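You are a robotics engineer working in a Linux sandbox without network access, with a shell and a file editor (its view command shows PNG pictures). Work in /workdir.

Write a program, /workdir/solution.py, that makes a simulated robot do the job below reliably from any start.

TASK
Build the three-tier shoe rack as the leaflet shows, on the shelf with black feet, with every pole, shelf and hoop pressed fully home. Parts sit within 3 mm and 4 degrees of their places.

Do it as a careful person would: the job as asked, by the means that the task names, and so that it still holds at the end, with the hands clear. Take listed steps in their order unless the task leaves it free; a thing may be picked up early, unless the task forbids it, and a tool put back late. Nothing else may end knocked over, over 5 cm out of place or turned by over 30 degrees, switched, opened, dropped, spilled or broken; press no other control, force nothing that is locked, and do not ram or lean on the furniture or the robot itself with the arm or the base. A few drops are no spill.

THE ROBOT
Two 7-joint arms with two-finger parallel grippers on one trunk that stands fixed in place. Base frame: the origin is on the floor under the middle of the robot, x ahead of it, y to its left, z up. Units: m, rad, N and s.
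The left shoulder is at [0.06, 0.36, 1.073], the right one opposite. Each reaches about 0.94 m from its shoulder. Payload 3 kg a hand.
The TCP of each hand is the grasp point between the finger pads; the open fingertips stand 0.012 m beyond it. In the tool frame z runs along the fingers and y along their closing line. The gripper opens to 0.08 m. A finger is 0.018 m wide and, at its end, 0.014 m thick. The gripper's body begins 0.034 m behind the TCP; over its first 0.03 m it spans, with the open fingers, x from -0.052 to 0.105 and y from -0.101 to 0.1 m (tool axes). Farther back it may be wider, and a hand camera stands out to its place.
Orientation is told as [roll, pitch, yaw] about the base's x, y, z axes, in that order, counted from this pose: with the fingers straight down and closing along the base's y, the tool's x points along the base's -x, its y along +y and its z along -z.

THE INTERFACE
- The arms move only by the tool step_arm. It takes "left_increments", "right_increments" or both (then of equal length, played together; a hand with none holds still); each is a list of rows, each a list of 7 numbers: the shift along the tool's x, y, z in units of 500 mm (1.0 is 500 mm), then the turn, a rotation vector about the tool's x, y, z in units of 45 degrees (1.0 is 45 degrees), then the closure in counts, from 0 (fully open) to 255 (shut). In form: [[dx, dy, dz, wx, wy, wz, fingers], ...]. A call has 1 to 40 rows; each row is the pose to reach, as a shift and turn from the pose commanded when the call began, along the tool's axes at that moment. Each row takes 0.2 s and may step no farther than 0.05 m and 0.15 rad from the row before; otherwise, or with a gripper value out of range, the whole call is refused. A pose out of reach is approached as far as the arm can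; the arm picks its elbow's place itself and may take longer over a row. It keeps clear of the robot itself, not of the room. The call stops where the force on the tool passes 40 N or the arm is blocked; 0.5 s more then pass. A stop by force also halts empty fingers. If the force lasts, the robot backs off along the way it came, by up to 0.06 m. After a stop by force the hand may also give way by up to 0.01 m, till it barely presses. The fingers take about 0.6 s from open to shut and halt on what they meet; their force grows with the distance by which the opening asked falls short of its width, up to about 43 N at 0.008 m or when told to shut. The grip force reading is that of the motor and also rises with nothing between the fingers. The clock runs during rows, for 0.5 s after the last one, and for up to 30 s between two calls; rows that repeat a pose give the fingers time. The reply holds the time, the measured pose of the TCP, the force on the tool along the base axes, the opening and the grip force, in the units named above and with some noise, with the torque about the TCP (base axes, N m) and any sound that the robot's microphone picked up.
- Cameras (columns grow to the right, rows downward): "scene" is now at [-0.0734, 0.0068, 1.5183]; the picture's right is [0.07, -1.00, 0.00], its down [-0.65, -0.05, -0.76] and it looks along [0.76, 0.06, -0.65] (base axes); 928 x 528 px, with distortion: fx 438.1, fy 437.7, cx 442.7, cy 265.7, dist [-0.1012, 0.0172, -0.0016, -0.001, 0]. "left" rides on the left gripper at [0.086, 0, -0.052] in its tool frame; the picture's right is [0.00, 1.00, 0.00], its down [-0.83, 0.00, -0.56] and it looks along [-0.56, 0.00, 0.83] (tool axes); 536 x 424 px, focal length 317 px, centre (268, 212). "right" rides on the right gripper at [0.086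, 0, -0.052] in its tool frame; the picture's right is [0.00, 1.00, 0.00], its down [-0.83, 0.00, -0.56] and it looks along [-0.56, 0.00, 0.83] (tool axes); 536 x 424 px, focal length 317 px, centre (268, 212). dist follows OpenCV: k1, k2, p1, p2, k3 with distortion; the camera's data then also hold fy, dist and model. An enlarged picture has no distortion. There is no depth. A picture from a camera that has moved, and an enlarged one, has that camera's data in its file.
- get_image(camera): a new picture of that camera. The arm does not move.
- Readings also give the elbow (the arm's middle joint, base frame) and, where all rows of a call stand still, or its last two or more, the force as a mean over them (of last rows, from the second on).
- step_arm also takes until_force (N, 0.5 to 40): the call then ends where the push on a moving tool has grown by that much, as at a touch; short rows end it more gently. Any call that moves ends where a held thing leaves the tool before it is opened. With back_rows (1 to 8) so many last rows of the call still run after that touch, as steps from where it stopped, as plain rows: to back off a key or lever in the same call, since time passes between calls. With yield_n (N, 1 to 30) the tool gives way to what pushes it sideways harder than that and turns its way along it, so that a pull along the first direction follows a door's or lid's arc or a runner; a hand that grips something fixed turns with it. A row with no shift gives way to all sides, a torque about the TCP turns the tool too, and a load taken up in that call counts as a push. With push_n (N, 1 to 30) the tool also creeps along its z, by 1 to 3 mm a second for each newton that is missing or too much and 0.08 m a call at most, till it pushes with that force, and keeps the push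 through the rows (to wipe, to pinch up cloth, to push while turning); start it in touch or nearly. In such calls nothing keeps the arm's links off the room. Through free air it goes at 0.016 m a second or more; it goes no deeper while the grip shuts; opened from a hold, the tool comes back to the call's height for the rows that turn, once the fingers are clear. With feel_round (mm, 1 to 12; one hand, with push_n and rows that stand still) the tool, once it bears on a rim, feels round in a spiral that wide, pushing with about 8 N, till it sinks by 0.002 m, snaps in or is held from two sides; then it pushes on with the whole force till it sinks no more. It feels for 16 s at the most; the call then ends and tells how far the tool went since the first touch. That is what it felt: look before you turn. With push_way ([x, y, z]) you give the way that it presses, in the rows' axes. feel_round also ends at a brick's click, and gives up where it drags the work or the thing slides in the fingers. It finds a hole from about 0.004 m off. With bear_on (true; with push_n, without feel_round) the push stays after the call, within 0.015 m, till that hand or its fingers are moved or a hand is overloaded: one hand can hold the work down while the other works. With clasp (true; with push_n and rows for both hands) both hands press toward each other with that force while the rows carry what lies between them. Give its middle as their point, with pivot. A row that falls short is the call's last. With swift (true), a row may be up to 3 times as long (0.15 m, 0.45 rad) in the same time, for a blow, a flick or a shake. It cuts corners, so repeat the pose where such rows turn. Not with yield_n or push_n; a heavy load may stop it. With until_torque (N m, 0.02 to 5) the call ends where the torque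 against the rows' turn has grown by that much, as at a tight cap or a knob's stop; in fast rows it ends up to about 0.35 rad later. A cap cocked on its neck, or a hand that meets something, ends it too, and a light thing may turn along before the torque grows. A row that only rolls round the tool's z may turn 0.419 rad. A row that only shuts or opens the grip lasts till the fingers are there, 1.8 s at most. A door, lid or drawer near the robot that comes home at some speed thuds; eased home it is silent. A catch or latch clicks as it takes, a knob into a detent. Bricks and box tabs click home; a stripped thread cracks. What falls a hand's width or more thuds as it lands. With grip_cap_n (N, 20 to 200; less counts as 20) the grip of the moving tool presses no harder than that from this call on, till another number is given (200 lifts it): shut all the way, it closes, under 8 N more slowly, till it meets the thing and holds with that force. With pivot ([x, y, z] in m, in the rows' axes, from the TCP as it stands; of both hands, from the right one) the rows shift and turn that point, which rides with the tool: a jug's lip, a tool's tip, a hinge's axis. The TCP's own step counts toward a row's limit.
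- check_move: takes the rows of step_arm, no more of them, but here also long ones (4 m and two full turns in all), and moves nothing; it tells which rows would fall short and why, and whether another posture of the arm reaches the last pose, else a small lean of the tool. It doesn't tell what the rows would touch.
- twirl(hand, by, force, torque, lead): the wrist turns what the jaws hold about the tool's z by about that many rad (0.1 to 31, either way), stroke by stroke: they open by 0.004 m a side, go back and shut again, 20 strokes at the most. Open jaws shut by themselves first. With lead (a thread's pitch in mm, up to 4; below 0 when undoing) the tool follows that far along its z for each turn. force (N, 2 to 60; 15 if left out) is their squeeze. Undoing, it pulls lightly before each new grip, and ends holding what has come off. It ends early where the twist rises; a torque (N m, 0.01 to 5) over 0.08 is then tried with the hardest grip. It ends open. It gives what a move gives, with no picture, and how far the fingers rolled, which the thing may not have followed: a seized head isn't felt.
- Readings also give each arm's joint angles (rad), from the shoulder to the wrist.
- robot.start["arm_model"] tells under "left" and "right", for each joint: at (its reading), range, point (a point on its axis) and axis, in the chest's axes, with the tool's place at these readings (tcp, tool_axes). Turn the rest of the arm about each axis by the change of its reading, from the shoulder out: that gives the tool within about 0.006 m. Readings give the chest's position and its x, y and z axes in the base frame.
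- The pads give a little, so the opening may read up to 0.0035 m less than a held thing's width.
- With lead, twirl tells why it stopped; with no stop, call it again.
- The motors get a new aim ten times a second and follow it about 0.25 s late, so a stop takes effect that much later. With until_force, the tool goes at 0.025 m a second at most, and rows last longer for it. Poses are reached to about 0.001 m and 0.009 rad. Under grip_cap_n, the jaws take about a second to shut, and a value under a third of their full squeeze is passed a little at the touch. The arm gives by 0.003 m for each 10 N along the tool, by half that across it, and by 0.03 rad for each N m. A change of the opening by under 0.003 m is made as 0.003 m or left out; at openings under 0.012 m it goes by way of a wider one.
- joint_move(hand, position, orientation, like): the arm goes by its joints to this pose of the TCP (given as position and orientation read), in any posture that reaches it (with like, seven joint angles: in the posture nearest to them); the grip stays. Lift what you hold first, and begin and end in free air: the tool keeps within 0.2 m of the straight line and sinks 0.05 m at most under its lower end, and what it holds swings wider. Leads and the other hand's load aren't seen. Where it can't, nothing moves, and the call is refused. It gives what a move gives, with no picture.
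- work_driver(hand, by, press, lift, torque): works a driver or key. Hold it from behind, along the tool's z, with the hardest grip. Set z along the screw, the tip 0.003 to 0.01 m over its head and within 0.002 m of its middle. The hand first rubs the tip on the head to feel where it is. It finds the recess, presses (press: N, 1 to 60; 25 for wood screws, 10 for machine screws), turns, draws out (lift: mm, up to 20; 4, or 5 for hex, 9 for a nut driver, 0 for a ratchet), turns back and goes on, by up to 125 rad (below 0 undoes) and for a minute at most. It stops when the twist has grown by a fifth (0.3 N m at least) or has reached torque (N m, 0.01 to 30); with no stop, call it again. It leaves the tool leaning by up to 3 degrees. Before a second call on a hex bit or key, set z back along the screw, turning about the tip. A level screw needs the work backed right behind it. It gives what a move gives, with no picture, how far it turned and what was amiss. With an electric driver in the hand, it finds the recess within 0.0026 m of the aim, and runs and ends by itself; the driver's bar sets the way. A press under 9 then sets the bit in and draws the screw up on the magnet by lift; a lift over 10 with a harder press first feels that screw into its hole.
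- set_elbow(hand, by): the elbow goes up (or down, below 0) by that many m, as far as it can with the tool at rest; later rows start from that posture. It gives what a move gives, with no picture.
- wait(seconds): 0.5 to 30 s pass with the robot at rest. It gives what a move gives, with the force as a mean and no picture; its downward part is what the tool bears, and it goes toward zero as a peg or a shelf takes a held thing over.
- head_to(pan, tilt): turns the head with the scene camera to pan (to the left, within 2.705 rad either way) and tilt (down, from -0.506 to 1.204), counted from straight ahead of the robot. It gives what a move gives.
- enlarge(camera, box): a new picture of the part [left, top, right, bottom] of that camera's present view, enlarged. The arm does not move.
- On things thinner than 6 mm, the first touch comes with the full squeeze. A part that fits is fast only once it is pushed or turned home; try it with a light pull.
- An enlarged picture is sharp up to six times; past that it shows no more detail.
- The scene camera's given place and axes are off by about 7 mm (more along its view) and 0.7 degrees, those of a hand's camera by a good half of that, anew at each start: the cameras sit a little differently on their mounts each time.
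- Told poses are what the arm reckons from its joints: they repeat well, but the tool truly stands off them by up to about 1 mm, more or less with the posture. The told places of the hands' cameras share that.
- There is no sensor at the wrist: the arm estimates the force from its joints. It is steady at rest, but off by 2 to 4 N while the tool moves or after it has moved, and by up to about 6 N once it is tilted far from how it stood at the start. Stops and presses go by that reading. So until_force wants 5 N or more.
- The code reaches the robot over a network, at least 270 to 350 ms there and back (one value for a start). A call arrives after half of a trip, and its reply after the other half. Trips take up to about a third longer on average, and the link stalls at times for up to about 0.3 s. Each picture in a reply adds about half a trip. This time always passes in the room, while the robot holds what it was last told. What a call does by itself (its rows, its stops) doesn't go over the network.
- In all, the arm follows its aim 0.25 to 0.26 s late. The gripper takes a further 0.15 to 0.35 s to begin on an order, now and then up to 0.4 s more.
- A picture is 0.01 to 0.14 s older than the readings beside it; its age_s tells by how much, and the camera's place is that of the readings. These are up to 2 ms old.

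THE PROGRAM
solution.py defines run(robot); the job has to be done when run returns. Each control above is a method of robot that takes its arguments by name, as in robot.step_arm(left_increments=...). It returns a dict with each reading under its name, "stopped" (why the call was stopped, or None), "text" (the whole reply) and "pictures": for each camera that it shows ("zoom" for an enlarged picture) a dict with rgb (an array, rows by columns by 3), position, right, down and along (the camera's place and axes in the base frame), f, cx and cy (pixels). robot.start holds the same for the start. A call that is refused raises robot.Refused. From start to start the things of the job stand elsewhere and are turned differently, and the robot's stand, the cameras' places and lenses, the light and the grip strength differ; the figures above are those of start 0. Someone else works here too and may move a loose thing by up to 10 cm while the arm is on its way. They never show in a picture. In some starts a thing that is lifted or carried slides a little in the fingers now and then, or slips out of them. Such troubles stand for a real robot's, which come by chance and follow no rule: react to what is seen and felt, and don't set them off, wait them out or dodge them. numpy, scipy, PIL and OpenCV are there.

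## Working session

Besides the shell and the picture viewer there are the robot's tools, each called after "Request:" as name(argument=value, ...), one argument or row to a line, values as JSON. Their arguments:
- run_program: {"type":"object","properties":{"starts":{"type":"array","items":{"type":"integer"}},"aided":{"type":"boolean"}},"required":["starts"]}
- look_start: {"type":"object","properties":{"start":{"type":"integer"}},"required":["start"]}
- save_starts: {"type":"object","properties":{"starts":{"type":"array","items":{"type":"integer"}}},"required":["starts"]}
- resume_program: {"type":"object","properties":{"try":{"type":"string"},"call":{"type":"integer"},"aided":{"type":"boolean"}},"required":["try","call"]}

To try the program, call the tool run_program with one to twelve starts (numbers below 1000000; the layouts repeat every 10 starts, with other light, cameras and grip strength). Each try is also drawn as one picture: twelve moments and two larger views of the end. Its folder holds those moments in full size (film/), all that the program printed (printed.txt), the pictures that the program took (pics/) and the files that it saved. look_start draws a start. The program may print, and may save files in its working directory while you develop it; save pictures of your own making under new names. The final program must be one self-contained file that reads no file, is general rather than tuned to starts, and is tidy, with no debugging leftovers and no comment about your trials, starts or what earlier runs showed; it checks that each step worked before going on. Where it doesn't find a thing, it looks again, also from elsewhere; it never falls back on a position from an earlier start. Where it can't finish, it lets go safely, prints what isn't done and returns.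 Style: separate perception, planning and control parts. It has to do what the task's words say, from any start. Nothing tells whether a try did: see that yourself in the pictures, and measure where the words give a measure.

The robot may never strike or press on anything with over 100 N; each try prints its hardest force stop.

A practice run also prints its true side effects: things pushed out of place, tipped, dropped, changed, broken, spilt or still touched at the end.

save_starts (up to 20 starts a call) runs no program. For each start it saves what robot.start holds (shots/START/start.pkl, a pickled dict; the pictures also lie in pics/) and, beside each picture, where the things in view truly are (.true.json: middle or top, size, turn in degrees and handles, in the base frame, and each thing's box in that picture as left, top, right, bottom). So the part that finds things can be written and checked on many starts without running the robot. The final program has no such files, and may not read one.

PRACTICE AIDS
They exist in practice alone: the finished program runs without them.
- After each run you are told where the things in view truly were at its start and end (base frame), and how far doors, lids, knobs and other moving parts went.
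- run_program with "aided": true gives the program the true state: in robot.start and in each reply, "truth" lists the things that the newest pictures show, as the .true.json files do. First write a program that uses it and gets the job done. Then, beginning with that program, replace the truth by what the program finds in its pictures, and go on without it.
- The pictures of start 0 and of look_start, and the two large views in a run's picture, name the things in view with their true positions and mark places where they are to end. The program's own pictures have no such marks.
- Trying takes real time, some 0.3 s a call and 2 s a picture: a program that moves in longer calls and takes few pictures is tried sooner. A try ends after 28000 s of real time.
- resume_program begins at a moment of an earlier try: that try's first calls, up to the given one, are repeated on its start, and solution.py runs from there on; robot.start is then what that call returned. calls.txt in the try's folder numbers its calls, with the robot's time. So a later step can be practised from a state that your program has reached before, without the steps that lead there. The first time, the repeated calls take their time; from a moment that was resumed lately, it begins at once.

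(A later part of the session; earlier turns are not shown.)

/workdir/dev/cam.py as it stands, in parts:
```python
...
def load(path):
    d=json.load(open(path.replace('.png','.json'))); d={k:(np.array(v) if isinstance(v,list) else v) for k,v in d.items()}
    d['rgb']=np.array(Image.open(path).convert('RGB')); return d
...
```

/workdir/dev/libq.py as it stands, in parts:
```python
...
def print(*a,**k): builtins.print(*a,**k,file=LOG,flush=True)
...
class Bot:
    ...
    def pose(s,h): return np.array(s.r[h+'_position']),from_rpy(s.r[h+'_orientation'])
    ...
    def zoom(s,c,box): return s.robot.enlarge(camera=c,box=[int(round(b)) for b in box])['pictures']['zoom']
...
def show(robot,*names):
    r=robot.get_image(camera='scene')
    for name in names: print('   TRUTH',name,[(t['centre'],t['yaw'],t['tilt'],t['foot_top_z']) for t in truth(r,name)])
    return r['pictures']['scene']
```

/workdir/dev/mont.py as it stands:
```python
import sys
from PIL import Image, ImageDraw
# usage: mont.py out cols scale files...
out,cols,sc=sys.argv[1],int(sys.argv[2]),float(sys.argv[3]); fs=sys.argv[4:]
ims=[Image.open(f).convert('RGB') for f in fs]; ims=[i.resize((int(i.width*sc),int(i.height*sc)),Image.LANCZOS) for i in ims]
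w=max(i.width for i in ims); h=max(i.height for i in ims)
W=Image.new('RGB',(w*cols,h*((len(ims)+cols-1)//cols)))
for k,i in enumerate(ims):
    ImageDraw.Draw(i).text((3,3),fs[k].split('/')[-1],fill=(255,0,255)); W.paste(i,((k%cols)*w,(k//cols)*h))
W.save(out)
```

Request:
run_program(
  starts=[7,1],
  aided=true,
)

```text
start 7: the program ran to its end; ended at 69 s after 34 calls; force stops 0; side effects: sr top is still touched; picture: runs/012_start7/film.png
truly, at the start (base frame, m): footed shelf middle [0.765, -0.035, 0.76], turned -90.0 degrees; grid shelf middle [0.85, 0.422, 0.787], turned 0.0 degrees; wood-topped shelf middle [0.85, -0.492, 0.788], turned 0.0 degrees; copper pole middle [0.63, 0.27, 0.834], turned -90.0 degrees; copper pole middle [0.685, 0.27, 0.834], turned -90.0 degrees; copper pole middle [0.74, 0.27, 0.834], turned -90.0 degrees; copper pole middle [0.795, 0.27, 0.834], turned -90.0 degrees; copper pole middle [0.63, -0.34, 0.834], turned -90.0 degrees; copper pole middle [0.685, -0.34, 0.834], turned -90.0 degrees; copper pole middle [0.74, -0.34, 0.834], turned -90.0 degrees; copper pole middle [0.795, -0.34, 0.834], turned -90.0 degrees; copper hoop middle [0.955, 0.27, 0.802], turned -90.0 degrees; copper hoop middle [0.955, -0.34, 0.802], turned -90.0 degrees; drying block middle [0.835, -0.34, 0.754], turned -90.0 degrees; drying rest middle [0.85, -0.492, 0.762], turned -90.0 degrees
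truly, at the end (base frame, m): footed shelf middle [0.765, -0.035, 0.76], turned -90.0 degrees; grid shelf middle [0.85, 0.422, 0.787], turned 0.0 degrees; wood-topped shelf middle [0.796, -0.491, 0.871], turned 0.0 degrees; copper pole middle [0.63, 0.27, 0.834], turned -90.0 degrees; copper pole middle [0.685, 0.27, 0.834], turned -90.0 degrees; copper pole middle [0.74, 0.27, 0.834], turned -90.0 degrees; copper pole middle [0.795, 0.27, 0.834], turned -90.0 degrees; copper pole middle [0.63, -0.34, 0.834], turned -90.0 degrees; copper pole middle [0.685, -0.34, 0.834], turned -90.0 degrees; copper pole middle [0.74, -0.34, 0.834], turned -90.0 degrees; copper pole middle [0.795, -0.34, 0.834], turned -90.0 degrees; copper hoop middle [0.955, 0.27, 0.802], turned -90.0 degrees; copper hoop middle [0.955, -0.34, 0.802], turned -90.0 degrees; drying rest middle [0.85, -0.492, 0.762], turned -90.0 degrees; drying block middle [0.835, -0.34, 0.754], turned -90.0 degrees

start 1: the program ran to its end; ended at 46 s after 27 calls; force stops 0; side effects: sr top is still touched; picture: runs/012_start1/film.png
truly, at the start (base frame, m): footed shelf middle [0.765, -0.035, 0.76], turned -90.0 degrees; grid shelf middle [0.855, 0.427, 0.787], turned 0.0 degrees; wood-topped shelf middle [0.795, -0.51, 0.788], turned 2.0 degrees; copper pole middle [0.607, 0.271, 0.834], turned -91.0 degrees; copper pole middle [0.662, 0.27, 0.834], turned -91.0 degrees; copper pole middle [0.717, 0.268, 0.834], turned -91.0 degrees; copper pole middle [0.772, 0.267, 0.834], turned -91.0 degrees; copper pole middle [0.643, -0.328, 0.834], turned -92.0 degrees; copper pole middle [0.698, -0.33, 0.834], turned -92.0 degrees; copper pole middle [0.753, -0.331, 0.834],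 turned -92.0 degrees; copper pole middle [0.808, -0.333, 0.834], turned -92.0 degrees; copper hoop middle [0.932, 0.262, 0.802], turned -91.0 degrees; copper hoop middle [0.968, -0.337, 0.802], turned -92.0 degrees; drying block middle [0.812, 0.266, 0.754], turned -91.0 degrees
truly, at the end (base frame, m): footed shelf middle [0.765, -0.035, 0.76], turned -90.0 degrees; grid shelf middle [0.855, 0.427, 0.787], turned 0.0 degrees; wood-topped shelf middle [0.799, -0.509, 0.869], turned 2.0 degrees; copper pole middle [0.607, 0.271, 0.834], turned -91.0 degrees; copper pole middle [0.662, 0.27, 0.834], turned -91.0 degrees; copper pole middle [0.717, 0.268, 0.834], turned -91.0 degrees; copper pole middle [0.772, 0.267, 0.834], turned -91.0 degrees; copper pole middle [0.643, -0.328, 0.834], turned -92.0 degrees; copper pole middle [0.698, -0.33, 0.834], turned -92.0 degrees; copper pole middle [0.753, -0.331, 0.834], turned -92.0 degrees; copper pole middle [0.808, -0.333, 0.834], turned -92.0 degrees; copper hoop middle [0.932, 0.262, 0.802], turned -91.0 degrees; copper hoop middle [0.968, -0.337, 0.802], turned -92.0 degrees; drying rest middle [0.797, -0.51, 0.762], turned -89.0 degrees; drying block middle [0.848, -0.334, 0.754], turned -92.0 degrees
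```

```bash
cd /workdir; for d in runs/012_*; do echo $d; sed -n '/^{/,$p' $d/log.txt | sed 's/ q \[[^]]*\]//; s/ stop  {}//' | cut -c1-200; done
```

```text
runs/012_start1
{'name': 'wood-topped shelf', 'centre': [0.795, -0.51, 0.788], 'size': [0.505, 0.2, 0.039], 'yaw': 2.0, 'tilt': 0, 'foot_top_z': [0.769, 0.808]}
off 0.036814836350211766
jm right t 13.5 p [0.5142, -0.4827, 0.88] o [1.573, -0.002, -1.534] F [-2.2, -1.8, -2.2] M [0.1, -0.2, 0.24] gap 0.047 0.1
pre right t 14.9 p [0.5141, -0.4835, 0.8001] o [1.576, -0.003, -1.534] F [-1.5, -0.6, -2.6] M [0.08, -0.27, 0.13] gap 0.047 0.0
in right t 18.4 p [0.5793, -0.4802, 0.7992] o [1.565, 0.007, -1.543] F [-3.1, 0.7, -3.1] M [0.21, -0.27, -0.05] gap 0.047 0.1
w right t 19.8 p [0.5795, -0.4802, 0.7993] o [1.565, 0.007, -1.543] F [-3.5, 1.0, -2.8] M [0.2, -0.26, -0.07] gap 0.047 0.0
   TRUTH wood-topped shelf [([0.799, -0.51, 0.788], 1.0, 0, [0.769, 0.808])]
jaw right t 21.8 p [0.581, -0.4804, 0.8024] o [1.585, 0.004, -1.543] F [-3.2, -0.6, 2.6] M [0.03, -0.86, 0.09] gap 0.0107 41.0
w right t 23.2 p [0.581, -0.4804, 0.8024] o [1.585, 0.004, -1.543] F [-3.4, -0.5, 2.3] M [0.03, -0.93, 0.09] gap 0.0107 41.2
   TRUTH wood-topped shelf [([0.801, -0.51, 0.788], 1.0, 0, [0.769, 0.808])]
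up right t 25.8 p [0.5799, -0.4802, 0.8094] o [1.581, 0.003, -1.543] F [-3.8, 0.0, -3.5] M [-0.12, -0.83, -0.01] gap 0.0103 40.7
   TRUTH wood-topped shelf [([0.799, -0.51, 0.791], 1.0, 1, [0.767, 0.815])]
up right t 28.0 p [0.5804, -0.4803, 0.8301] o [1.59, 0.005, -1.543] F [-2.3, 0.6, -2.3] M [0.03, -1.19, -0.02] gap 0.0083 41.2
   TRUTH wood-topped shelf [([0.8, -0.51, 0.799], 1.0, 4, [0.762, 0.836])]
up right t 30.7 p [0.5808, -0.4803, 0.8693] o [1.559, 0.007, -1.543] F [-4.6, 0.0, -5.6] M [0.19, 0.37, 0.1] gap 0.008 41.5
   TRUTH wood-topped shelf [([0.798, -0.51, 0.828], 2.0, 7, [0.779, 0.877])]
up right t 33.4 p [0.5811, -0.4804, 0.9085] o [1.566, 0.007, -1.543] F [-3.2, -0.4, -6.9] M [0.16, 0.41, 0.07] gap 0.008 41.3
   TRUTH wood-topped shelf [([0.799, -0.51, 0.869], 2.0, 6, [0.822, 0.916])]
w right t 45.1 p [0.5811, -0.4804, 0.9084] o [1.564, 0.007, -1.543] F [-3.2, -0.5, -7.0] M [0.16, 0.41, 0.09] gap 0.008 40.9
   TRUTH wood-topped shelf [([0.799, -0.509, 0.869], 2.0, 6, [0.821, 0.916])]
runs/012_start7
{'name': 'wood-topped shelf', 'centre': [0.792, -0.492, 0.788], 'size': [0.505, 0.2, 0.039], 'yaw': 0.0, 'tilt': 0, 'foot_top_z': [0.769, 0.808]}
off 0.0040000000000000036
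jm right t 33.3 p [0.513, -0.4877, 0.8799] o [1.571, 0.002, -1.574] F [2.9, -1.4, 0.5] M [0.12, -0.31, 0.49] gap 0.0461 0.0
pre right t 34.8 p [0.5119, -0.4887, 0.8005] o [1.574, 0.0, -1.573] F [2.8, -1.0, 1.2] M [0.12, -0.36, 0.36] gap 0.0461 0.1
in right t 38.4 p [0.5775, -0.4875, 0.7996] o [1.57, 0.002, -1.564] F [2.1, -1.6, 0.7] M [0.08, -0.32, 0.49] gap 0.0461 0.2
w right t 39.9 p [0.5775, -0.4875, 0.7996] o [1.57, 0.002, -1.564] F [3.0, -1.5, 0.5] M [0.1, -0.34, 0.52] gap 0.0461 0.0
   TRUTH wood-topped shelf [([0.796, -0.492, 0.788], 0.0, 0, [0.769, 0.808])]
jaw right t 42.5 p [0.5785, -0.4879, 0.8023] o [1.586, 0.0, -1.564] F [1.4, -1.1, 6.4] M [0.12, -0.93, 0.48] gap 0.0106 35.1
w right t 44.0 p [0.5785, -0.4879, 0.8023] o [1.586, 0.0, -1.564] F [1.5, -1.0, 6.4] M [0.1, -0.96, 0.48] gap 0.0106 34.8
   TRUTH wood-topped shelf [([0.797, -0.492, 0.789], 0.0, 0, [0.768, 0.809])]
up right t 47.0 p [0.5774, -0.4877, 0.809] o [1.581, 0.0, -1.564] F [3.4, -1.3, -1.6] M [-0.01, -0.95, 0.26] gap 0.0104 34.0
   TRUTH wood-topped shelf [([0.796, -0.492, 0.791], 0.0, 1, [0.768, 0.814])]
up right t 49.6 p [0.578, -0.4878, 0.8304] o [1.581, 0.001, -1.566] F [2.3, -0.7, 1.0] M [0.26, -1.49, 0.33] gap 0.0088 35.3
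   TRUTH wood-topped shelf [([0.796, -0.492, 0.801], 0.0, 4, [0.766, 0.836])]
up right t 53.4 p [0.5795, -0.4878, 0.8697] o [1.565, -0.003, -1.564] F [3.2, -3.3, -3.3] M [0.14, 0.25, 0.49] gap 0.0081 35.3
   TRUTH wood-topped shelf [([0.797, -0.49, 0.831], 0.0, 6, [0.785, 0.877])]
up right t 56.3 p [0.5785, -0.4871, 0.9096] o [1.565, -0.003, -1.564] F [4.4, -0.9, -4.6] M [0.04, 0.33, 0.57] gap 0.0081 35.5
   TRUTH wood-topped shelf [([0.796, -0.491, 0.871], 0.0, 6, [0.825, 0.917])]
w right t 68.5 p [0.5785, -0.4871, 0.9096] o [1.565, -0.003, -1.564] F [4.4, -0.8, -4.6] M [0.04, 0.33, 0.58] gap 0.0081 35.3
   TRUTH wood-topped shelf [([0.796, -0.491, 0.871], 0.0, 6, [0.824, 0.917])]
```

```bash
cd /workdir
python dev/mont.py pics/m1.png 4 0.85 runs/009_start{1,2,3,5}/pics/030_zoom.png runs/009_start{1,2,7,11}/pics/057_zoom.png runs/009_start{1,2,7,11}/pics/053_zoom.png
```

```text
Traceback (most recent call last):
  File "/workdir/dev/mont.py", line 5, in <module>
    ims=[Image.open(f).convert('RGB') for f in fs]; ims=[i.resize((int(i.width*sc),int(i.height*sc)),Image.LANCZOS) for i in ims]
         ~~~~~~~~~~^^^
FileNotFoundError: [Errno 2] No such file or directory: 'runs/009_start1/pics/057_zoom.png'
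```

View /workdir/pics/m1.png

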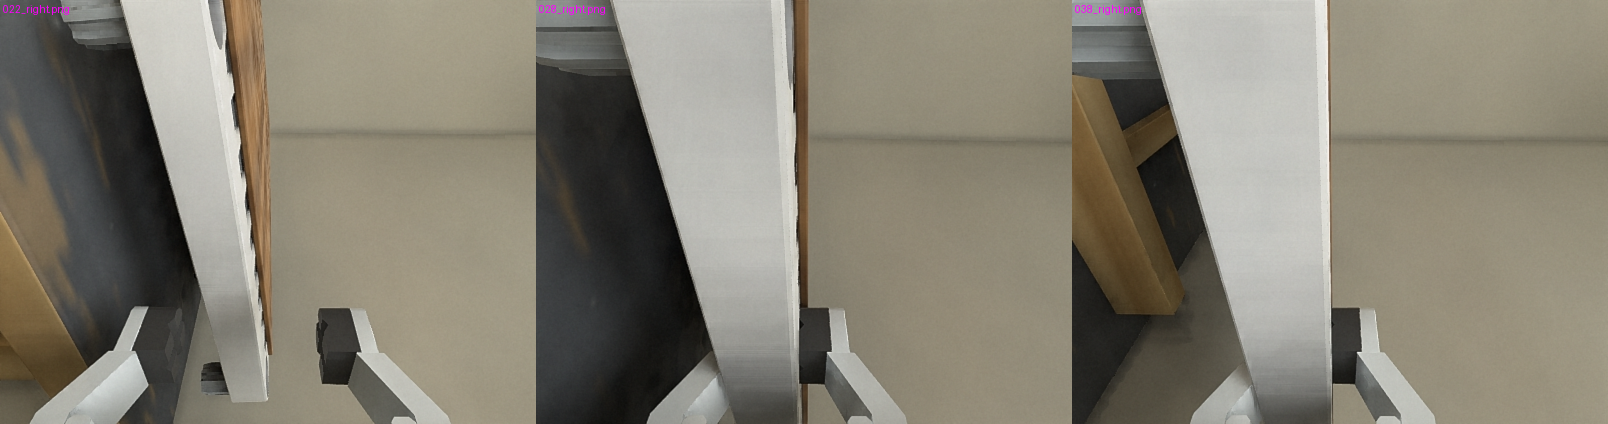

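```bash
cd /workdir; F=""; for s in 1 2 7 11; do F="$F $(ls runs/009_start$s/pics/*zoom.png | sed -n '9p')"; done; for s in 1 2 7 11; do F="$F $(ls runs/009_start$s/pics/*zoom.png | sed -n '12p')"; done; for s in 1 2 7 11; do F="$F $(ls runs/009_start$s/pics/*zoom.png | sed -n '11p')"; done; python dev/mont.py pics/m1.png 4 0.8 $F
```

```text
(no output)
```

View /workdir/pics/m1.png

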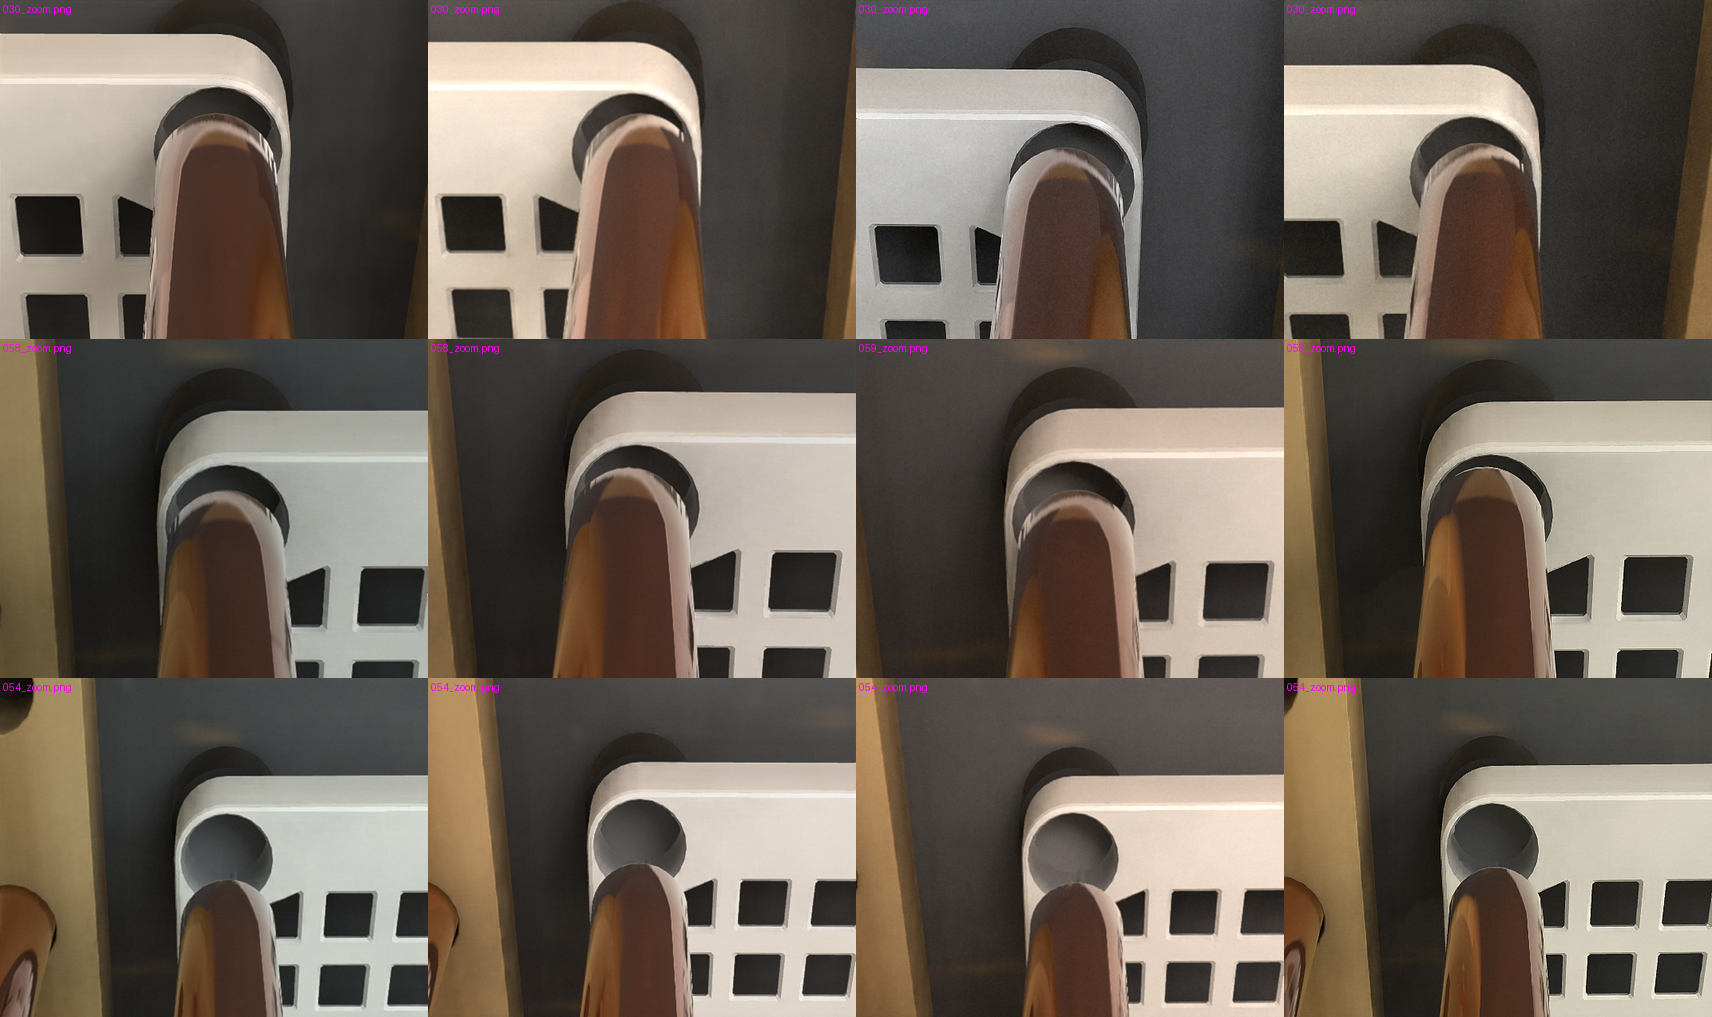

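```bash
mkdir -p /workdir/dev/src; cd /workdir/dev/src
cat > 00_head.py <<'EOF'
"""Builds the three-tier shoe rack: poles, grid shelf, poles, wood-topped shelf, hoops.

The file has four parts: perception (pictures to places), planning (places to tool poses),
control (arms and cameras) and the job, which runs the leaflet's steps and checks each one.
Units are m, rad and N; places are in the base frame unless a name says otherwise.
"""
import itertools
from dataclasses import dataclass, field

import cv2
import numpy as np
from scipy.optimize import least_squares
from scipy.spatial.transform import Rotation

# The kit's dimensions.
SHELF_HALF = np.array([0.2525, 0.1])          # half length, half width
SOCKET_HALF = np.array([0.2405, 0.088])       # socket centres from the shelf's middle
SOCKET_RADIUS = 0.0105
SOCKET_DEPTH = 0.017
SKIRT = 0.020                                 # from a shelf's top to where it bears on a pole
SPIGOT = 0.016
FOOTED_HEIGHT = 0.039                         # the footed shelf's top above the bench
RESTING_HEIGHT = 0.065                        # a spare shelf's top above the bench
POLE_LENGTH = 0.188
POLE_RADIUS = 0.011
POLE_BORE = 0.0098
POLE_RISE = 0.172                             # a seated pole's top above its socket
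CORNERS = np.array([[-1, -1], [-1, 1], [1, 1], [1, -1]])

# The stretch of bench that is searched, and a first guess of its height that the survey corrects.
BENCH_X = (0.50, 1.16)
BENCH_Y = (-0.66, 0.62)
BENCH_GUESS = 0.75

SIDES = {'left': 1, 'right': -1}
UP = np.array([0.0, 0.0, 1.0])


class Trouble(Exception):
    """A step could not be done."""


def turn(vector):
    return Rotation.from_rotvec(vector).as_matrix()


def turn_vector(matrix):
    return Rotation.from_matrix(matrix).as_rotvec()


def yawed(angle):
    return turn([0.0, 0.0, angle])


def unit(vector):
    return vector / np.linalg.norm(vector, axis=-1, keepdims=True)


def flat(vector):
    return np.array([vector[0], vector[1], 0.0])


def length(vector):
    return float(np.linalg.norm(vector))


EOF
cat > 10_perception.py <<'EOF'
# ---------------------------------------------------------------------------------------------
# Perception
# ---------------------------------------------------------------------------------------------

class View:
    """A picture without distortion. `mount` (shift, turn) corrects the camera's told pose."""

    def __init__(self, camera, picture, mount):
        self.camera = camera
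        self.rgb = np.asarray(picture['rgb'], np.float32)
        self.told_position = np.array(picture['position'], float)
        self.told_axes = np.column_stack([picture['right'], picture['down'], picture['along']])
        self.f = picture['f']
        self.centre = np.array([picture['cx'], picture['cy']]) - 0.5
        self.position, self.axes = self.placed(mount)

    def placed(self, mount):
        return self.told_position + self.told_axes @ mount[:3], self.told_axes @ turn(mount[3:])

    def project(self, points):
        local = (points - self.position) @ self.axes
        return self.f * local[..., :2] / np.maximum(local[..., 2:], 1e-3) + self.centre

    def shows(self, points, margin=2):
        pixels = self.project(points)
        return ((pixels > margin) & (pixels < np.array(self.rgb.shape[1::-1]) - 1 - margin)).all(-1)

    def footprint(self, z):
        """Corners of the picture on the level plane at height z, cut off far away."""
        height, width = self.rgb.shape[:2]
        pixels = np.array([[0, 0], [width, 0], [0, height], [width, height]])
        rays = np.column_stack([(pixels - self.centre) / self.f, np.ones(4)]) @ self.axes.T
        return self.position + rays * ((z - self.position[2]) / np.minimum(rays[:, 2:], -0.1))

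    def flatten(self, centre, half, step, axes=np.eye(3)):
        """The picture as it lies on a plane, where it is valid, and the plane's points."""
        across, down = (step * np.arange(-round(h / step), round(h / step) + 1) for h in half)
        points = centre + across[None, :, None] * axes[:, 0] + down[:, None, None] * axes[:, 1]
        pixels = self.project(points).astype(np.float32)
        blur = max(0.6, 0.4 * step * self.f / length(centre - self.position))
        image = cv2.remap(cv2.GaussianBlur(self.rgb, (0, 0), blur), pixels, None,
                          cv2.INTER_LINEAR, borderMode=cv2.BORDER_REPLICATE)
        return image, self.shows(points), points


@dataclass
class Sighting:
    """A ring's middle as seen in a view: `point` lies on the ray to it, at the assumed height."""
    view: View
    point: np.ndarray
    radius: float
    quality: float

    def miss(self, point, mount=None):
        """The offset of a place from the ray, with the view's own mount or with another."""
        view = self.view
        position, axes = (view.position, view.axes) if mount is None else view.placed(mount)
        ray = axes @ unit((self.point - view.position) @ view.axes)
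        offset = point - position
        return offset - ray * (offset @ ray)

    def at_height(self, z):
        ray = self.point - self.view.position
        return self.view.position + ray * (z - self.view.position[2]) / ray[2]


def brightness(image):
    return np.log(image.mean(-1) + 20)


def redness(image):
    return 2.5 * (image[..., 0] - image[..., 2]) / (image.sum(-1) + 40)


# A ring's radius, and the shade that rises from its inside to its outside.
RINGS = {'socket': (SOCKET_RADIUS, brightness), 'pole': (POLE_BORE, redness)}


def ring_response(shade, valid, radius, width):
    """How well the shade rises outward on a circle round each pixel (1 at best)."""
    slope_y, slope_x = np.gradient(cv2.GaussianBlur(shade, (0, 0), width))
    weight = valid / (np.hypot(slope_x, slope_y) + 0.02)
    reach = int(radius + 3 * width)
    y, x = np.mgrid[-reach:reach + 1, -reach:reach + 1]
    distance = np.hypot(x, y) + 1e-6
    ring = np.exp(-0.5 * ((distance - radius) / width) ** 2)
    ring /= ring.sum() * distance
    return sum(cv2.filter2D(np.float32(slope * weight), -1, np.float32(ring * way),
                            borderType=cv2.BORDER_CONSTANT)
               for slope, way in ((slope_x, x), (slope_y, y)))


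def fit_ring(view, guess, kind, search=0.006, axes=np.eye(3)):
    """The socket or pole top near `guess`, fitted to its rim; None if there is none."""
    radius, shading = RINGS[kind]
    step = 0.0002
    image, valid, points = view.flatten(guess, [radius + search + 0.003] * 2, step, axes)
    shade = shading(image)
    response = ring_response(shade, valid, radius / step, 1.5)
    response[np.linalg.norm(points - guess, axis=-1) > search] = -1
    row, column = np.unravel_index(response.argmax(), response.shape)
    circle = np.array([column, row, radius / step])
    angles = np.linspace(0, 2 * np.pi, 120, endpoint=False)
    spokes = np.column_stack([np.cos(angles), np.sin(angles)])

    def along_spokes(values, radii):
        places = np.float32(circle[:2] + spokes[:, None] * radii[:, None])
        return cv2.remap(np.float32(values), places, None, cv2.INTER_LINEAR)

    for span in (4.0, 2.5):
        radii = circle[2] + np.arange(-span, span + 0.1, 0.25)
        rise = along_spokes(shade, radii + 1) - along_spokes(shade, radii - 1)
        steepest = rise.argmax(1)
        good = (steepest > 0) & (steepest < len(radii) - 1) & (rise.max(1) > 0.025)
        good &= along_spokes(valid, radii).min(1) > 0.5
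        if good.sum() < 25:
            return None
        weights = np.clip(rise - 0.7 * rise.max(1, keepdims=True), 0, None) + 1e-9
        rim = (circle[:2] + spokes * (weights @ radii / weights.sum(1))[:, None])[good]

        def off_circle(c):
            return np.linalg.norm(rim - c[:2], axis=1) - c[2]

        circle = least_squares(off_circle, circle, loss='cauchy', f_scale=0.5).x
    quality = (np.abs(off_circle(circle)) < 1.0).sum() / len(spokes)
    if quality < 0.4 or abs(circle[2] * step / radius - 1) > 0.1:
        return None
    point = points[0, 0] + step * (axes[:, :2] @ circle[:2])
    return Sighting(view, point, circle[2] * step, quality)


def find_rings(view, z, kind):
    """All sockets or pole tops that the view shows at about height z over the bench."""
    step = 0.0007
    corners = view.footprint(z)[:, :2]
    low = np.maximum(corners.min(0), [BENCH_X[0], BENCH_Y[0]])
    high = np.minimum(corners.max(0), [BENCH_X[1], BENCH_Y[1]])
    if (high - low).min() < 0.03:
        return []
    radius, shading = RINGS[kind]
    image, valid, points = view.flatten(np.append((low + high) / 2, z), (high - low) / 2, step)
    response = ring_response(shading(image), valid, radius / step, 1.0)
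    peaks = (response == cv2.dilate(response, np.ones((21, 21)))) & (response > 0.3)
    best = points[peaks][np.argsort(-response[peaks])[:12]]
    rings = [fit_ring(view, point, kind, search=0.002) for point in best]
    return [ring for ring in rings if ring]


def find_all_rings(views, z, kind):
    """The rings of several overlapping views, each once."""
    rings = []
    for ring in sorted((r for view in views for r in find_rings(view, z, kind)),
                       key=lambda r: -r.quality):
        if all(length(ring.point - other.point) > 0.012 for other in rings):
            rings.append(ring)
    return rings


@dataclass
class Shelf:
    """A shelf's pose: the middle of its top, and axes along its length, its width and upward."""
    middle: np.ndarray
    axes: np.ndarray
    sightings: dict = field(default_factory=dict)

    def point(self, along=0.0, across=0.0, up=0.0):
        return self.middle + self.axes @ [along, across, up]

    def sockets(self, up=0.0):
        return np.array([self.point(*(corner * SOCKET_HALF), up) for corner in CORNERS])

    def misfit(self):
        sockets = self.sockets()
        return max(length(seen.miss(sockets[k])) for k, seen in self.sightings.items())

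    def facing(self, way):
        """The same shelf with its length axis toward `way`."""
        if self.axes[:, 0] @ way >= 0:
            return self
        return Shelf(self.middle, self.axes * [-1, -1, 1],
                     {(k + 2) % 4: seen for k, seen in self.sightings.items()})


def fit_shelf(guess, sightings, stiffness):
    """The pose that puts the sockets on their rays. `stiffness` weighs the guess in each of
    x, y, z and the three turns against a ray's miss of one m."""
    def moved(change):
        return Shelf(guess.middle + change[:3], turn(change[3:]) @ guess.axes, sightings)

    def misses(change):
        sockets = moved(change).sockets()
        return np.concatenate([change * stiffness]
                              + [seen.miss(sockets[k]) for k, seen in sightings.items()])

    return moved(least_squares(misses, np.zeros(6)).x)


LYING_LEVEL = np.array([0, 0, 0, 10, 10, 0])


def find_shelves(views, z):
    """The level shelves at about height z of which at least three sockets show."""
    rings = find_all_rings(views, z, 'socket')
    found = []
    for first, second in itertools.permutations(rings, 2):
        end = second.point - first.point
        scale = length(end) / (2 * SOCKET_HALF[1])
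        if abs(scale - 1) > 0.08:
            continue
        along = np.cross(unit(end), UP)
        side = along * 2 * SOCKET_HALF[0] * scale
        sightings = {0: first, 1: second}
        for corner, place in ((2, second.point + side), (3, first.point + side)):
            nearest = min(rings, key=lambda ring: length(ring.point - place))
            if length(nearest.point - place) < 0.025:
                sightings[corner] = nearest
        if len(sightings) >= 3:
            guess = Shelf((first.point + second.point + side) / 2,
                          np.column_stack([along, unit(end), UP]))
            shelf = fit_shelf(guess, sightings, LYING_LEVEL)
            if shelf.misfit() < 0.003:
                found.append(shelf)
    shelves = []
    for shelf in sorted(found, key=lambda s: -sum(r.quality for r in s.sightings.values())):
        taken = [id(ring) for other in shelves for ring in other.sightings.values()]
        if all(id(ring) not in taken for ring in shelf.sightings.values()):
            shelves.append(shelf)
    return shelves


def top_redness(views, shelf):
    """How brown the middle of a shelf's top looks."""
    values = []
    for view in views:
        image, valid, _ = view.flatten(shelf.middle, (0.2, 0.05), 0.004, shelf.axes)
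        values.extend(redness(image)[valid])
    return np.median(values)


def find_poles(views, z):
    """The tops of the poles that stand with their tops at about height z."""
    poles = []
    for ring in find_all_rings(views, z, 'pole'):
        toward = unit(flat(ring.view.position - ring.point))
        flank = ring.point + toward * POLE_RADIUS - 0.02 * UP
        image, _, _ = ring.view.flatten(flank, (0.005, 0.012), 0.001,
                                        np.column_stack([np.cross(UP, toward), UP, toward]))
        inside, _, _ = ring.view.flatten(ring.point, (0.005, 0.005), 0.001)
        if ring.quality > 0.55 and np.median(redness(image)) - np.median(redness(inside)) > 0.2:
            poles.append(ring)
    return poles


EOF
cd /workdir; cat > dev/off.py <<'EOF'
import sys,glob,json,time; sys.path.insert(0,'/workdir/dev'); import cam
for f in sorted(glob.glob('/workdir/dev/src/[0-2]*.py')): exec(compile(open(f).read(),f,'exec'))
np.set_printoptions(precision=4,suppress=True,linewidth=200)
def V(f,mount=np.zeros(6),c='scene'): return View(c,cam.load(f),mount)
EOF
cat > dev/t2.py <<'EOF'
exec(open('/workdir/dev/off.py').read())
for d in sorted(glob.glob('runs/009_start*')):
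    t=time.time(); views=[V(f) for f in sorted(glob.glob(d+'/pics/*zoom.png'))[:6]]
    sh=find_shelves(views,0.80); po=find_poles(views,0.938)
    print(d,round(time.time()-t,1))
    for s in sh: print('  ',s.middle,[round(float(r.quality),2) for r in s.sightings.values()],round(s.misfit()*1e3,2),round(top_redness(views,s),2))
    print('  ',len(po),[(round(float(p.quality),2),round(float(p.radius)*1e3,1)) for p in po])
EOF
python dev/t2.py
```

```text
runs/009_start0 2.8
   [ 0.8385 -0.5103  0.8016] [0.9, 0.97, 0.79, 0.63] 0.86 0.61
   [ 0.7844 -0.0239  0.7825] [0.92, 0.74, 0.57, 0.97] 1.24 0.07
   [0.8209 0.4368 0.8127] [0.61, 0.67, 0.96, 0.95] 0.91 0.06
   5 [(0.93, 9.3), (0.75, 9.3), (0.63, 9.6), (0.61, 9.5), (0.57, 9.4)]
runs/009_start1 2.5
   [0.8569 0.4188 0.8193] [0.82, 0.8, 1.0, 0.99] 1.67 0.05
   [ 0.7767 -0.0374  0.7828] [0.98, 0.82, 0.7, 0.97] 0.89 0.05
   [ 0.7967 -0.5066  0.8153] [0.88, 0.99, 0.86, 0.7] 1.8 0.59
   5 [(0.76, 9.4), (0.69, 9.4), (0.68, 9.4), (0.57, 9.5), (0.56, 9.4)]
runs/009_start11 2.5
   [ 0.7974 -0.5117  0.7875] [0.65, 0.57, 0.93, 0.96] 2.15 0.6
   [0.8567 0.4379 0.7777] [0.91, 0.81, 0.47, 0.66] 1.92 0.08
   [ 0.757  -0.0311  0.7668] [0.89, 0.42, 0.97] 1.68 0.08
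   2 [(0.72, 9.4), (0.68, 9.4)]
runs/009_start2 2.5
   [ 0.753  -0.0495  0.7756] [0.75, 0.97, 0.96, 0.7] 1.08 0.05
   [ 0.8151 -0.4954  0.8042] [0.68, 0.62, 0.99, 0.97] 0.81 0.59
   [0.8697 0.4186 0.7939] [0.6, 0.76, 0.97, 0.93] 0.86 0.05
   6 [(0.96, 9.5), (0.93, 9.5), (0.86, 9.5), (0.69, 9.4), (0.61, 9.4), (0.57, 9.4)]
runs/009_start3 2.5
   [ 0.7656 -0.0391  0.7847] [0.76, 0.98, 0.97, 0.68] 1.19 0.09
   [ 0.8425 -0.4956  0.8189] [0.97, 0.95, 0.71, 0.66] 1.14 0.61
   [0.8195 0.4111 0.8077] [0.59, 0.64, 0.93, 0.97] 1.1 0.08
   5 [(0.78, 9.5), (0.75, 9.6), (0.72, 9.5), (0.65, 9.4), (0.64, 9.6)]
runs/009_start4 2.5
   [ 0.8435 -0.4923  0.7911] [0.94, 0.97, 0.75, 0.55] 1.36 0.55
   [0.8436 0.4295 0.8001] [0.97, 0.88, 0.62, 0.7] 1.53 0.02
   [ 0.7518 -0.0302  0.7763] [0.99, 0.64, 0.56, 0.97] 1.36 0.01
   6 [(0.96, 9.4), (0.93, 9.4), (0.92, 9.4), (0.78, 9.5), (0.62, 9.5), (0.58, 9.3)]
runs/009_start5 2.5
   [ 0.7523 -0.0268  0.7835] [0.99, 0.78, 0.64, 0.97] 0.47 0.08
   [ 0.8401 -0.4838  0.8069] [0.93, 0.98, 0.75, 0.68] 0.37 0.61
   [0.8345 0.4302 0.8112] [0.95, 0.97, 0.67, 0.72] 0.34 0.07
   7 [(0.92, 9.4), (0.88, 9.4), (0.85, 9.4), (0.81, 9.4), (0.72, 9.7), (0.64, 9.6), (0.56, 9.6)]
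runs/009_start7 2.4
   [ 0.7654 -0.0413  0.7806] [1.0, 0.75, 0.81, 0.97] 0.42 0.17
   [ 0.8443 -0.4968  0.8105] [0.93, 0.97, 0.87, 0.62] 0.55 0.74
   [0.8512 0.4139 0.8071] [0.99, 0.93, 0.68, 0.77] 0.62 0.17
   7 [(0.93, 9.6), (0.84, 9.5), (0.84, 9.4), (0.82, 9.5), (0.67, 9.7), (0.62, 9.7), (0.58, 9.5)]
```

```bash
cd /workdir; cat > dev/t3.py <<'EOF'
exec(open('/workdir/dev/off.py').read())
from PIL import Image
rows=[]
for s in (0,11,1):
    d=f'runs/009_start{s}'; views=[V(f) for f in sorted(glob.glob(d+'/pics/*zoom.png'))[:6]]
    rings=find_all_rings(views,0.935,'pole'); rings.sort(key=lambda r:-r.quality); print([(round(float(r.quality),2),r.point[:2].round(2)) for r in rings])
    a=[r.view.flatten(r.point,(0.016,0.016),0.0002)[0] for r in rings[:10]]; a+=[a[0]*0]*(10-len(a))
    rows.append(np.hstack(a)); rows.append(np.hstack([np.dstack([redness(i)*300+40]*3) for i in a]))
Image.fromarray(np.clip(np.vstack(rows),0,255).astype(np.uint8)).save('pics/m1.png')
EOF
python dev/t3.py
```

```text
[(0.9, array([ 0.63, -0.35])), (0.73, array([ 0.69, -0.34])), (0.7, array([ 0.74, -0.34])), (0.64, array([0.6 , 0.27])), (0.62, array([0.65, 0.27])), (0.49, array([0.76, 0.27])), (0.48, array([0.71, 0.27])), (0.4, array([ 0.79, -0.34]))]
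[(0.75, array([0.58, 0.27])), (0.69, array([0.63, 0.27])), (0.65, array([ 0.62, -0.32])), (0.58, array([0.68, 0.26])), (0.49, array([ 0.67, -0.32])), (0.48, array([0.74, 0.26])), (0.48, array([ 0.73, -0.32])), (0.45, array([ 0.78, -0.32]))]
[(0.76, array([ 0.65, -0.33])), (0.7, array([0.72, 0.26])), (0.63, array([0.78, 0.26])), (0.62, array([0.67, 0.27])), (0.6, array([0.61, 0.27])), (0.59, array([ 0.81, -0.33])), (0.47, array([ 0.76, -0.33])), (0.43, array([ 0.7 , -0.33]))]
```

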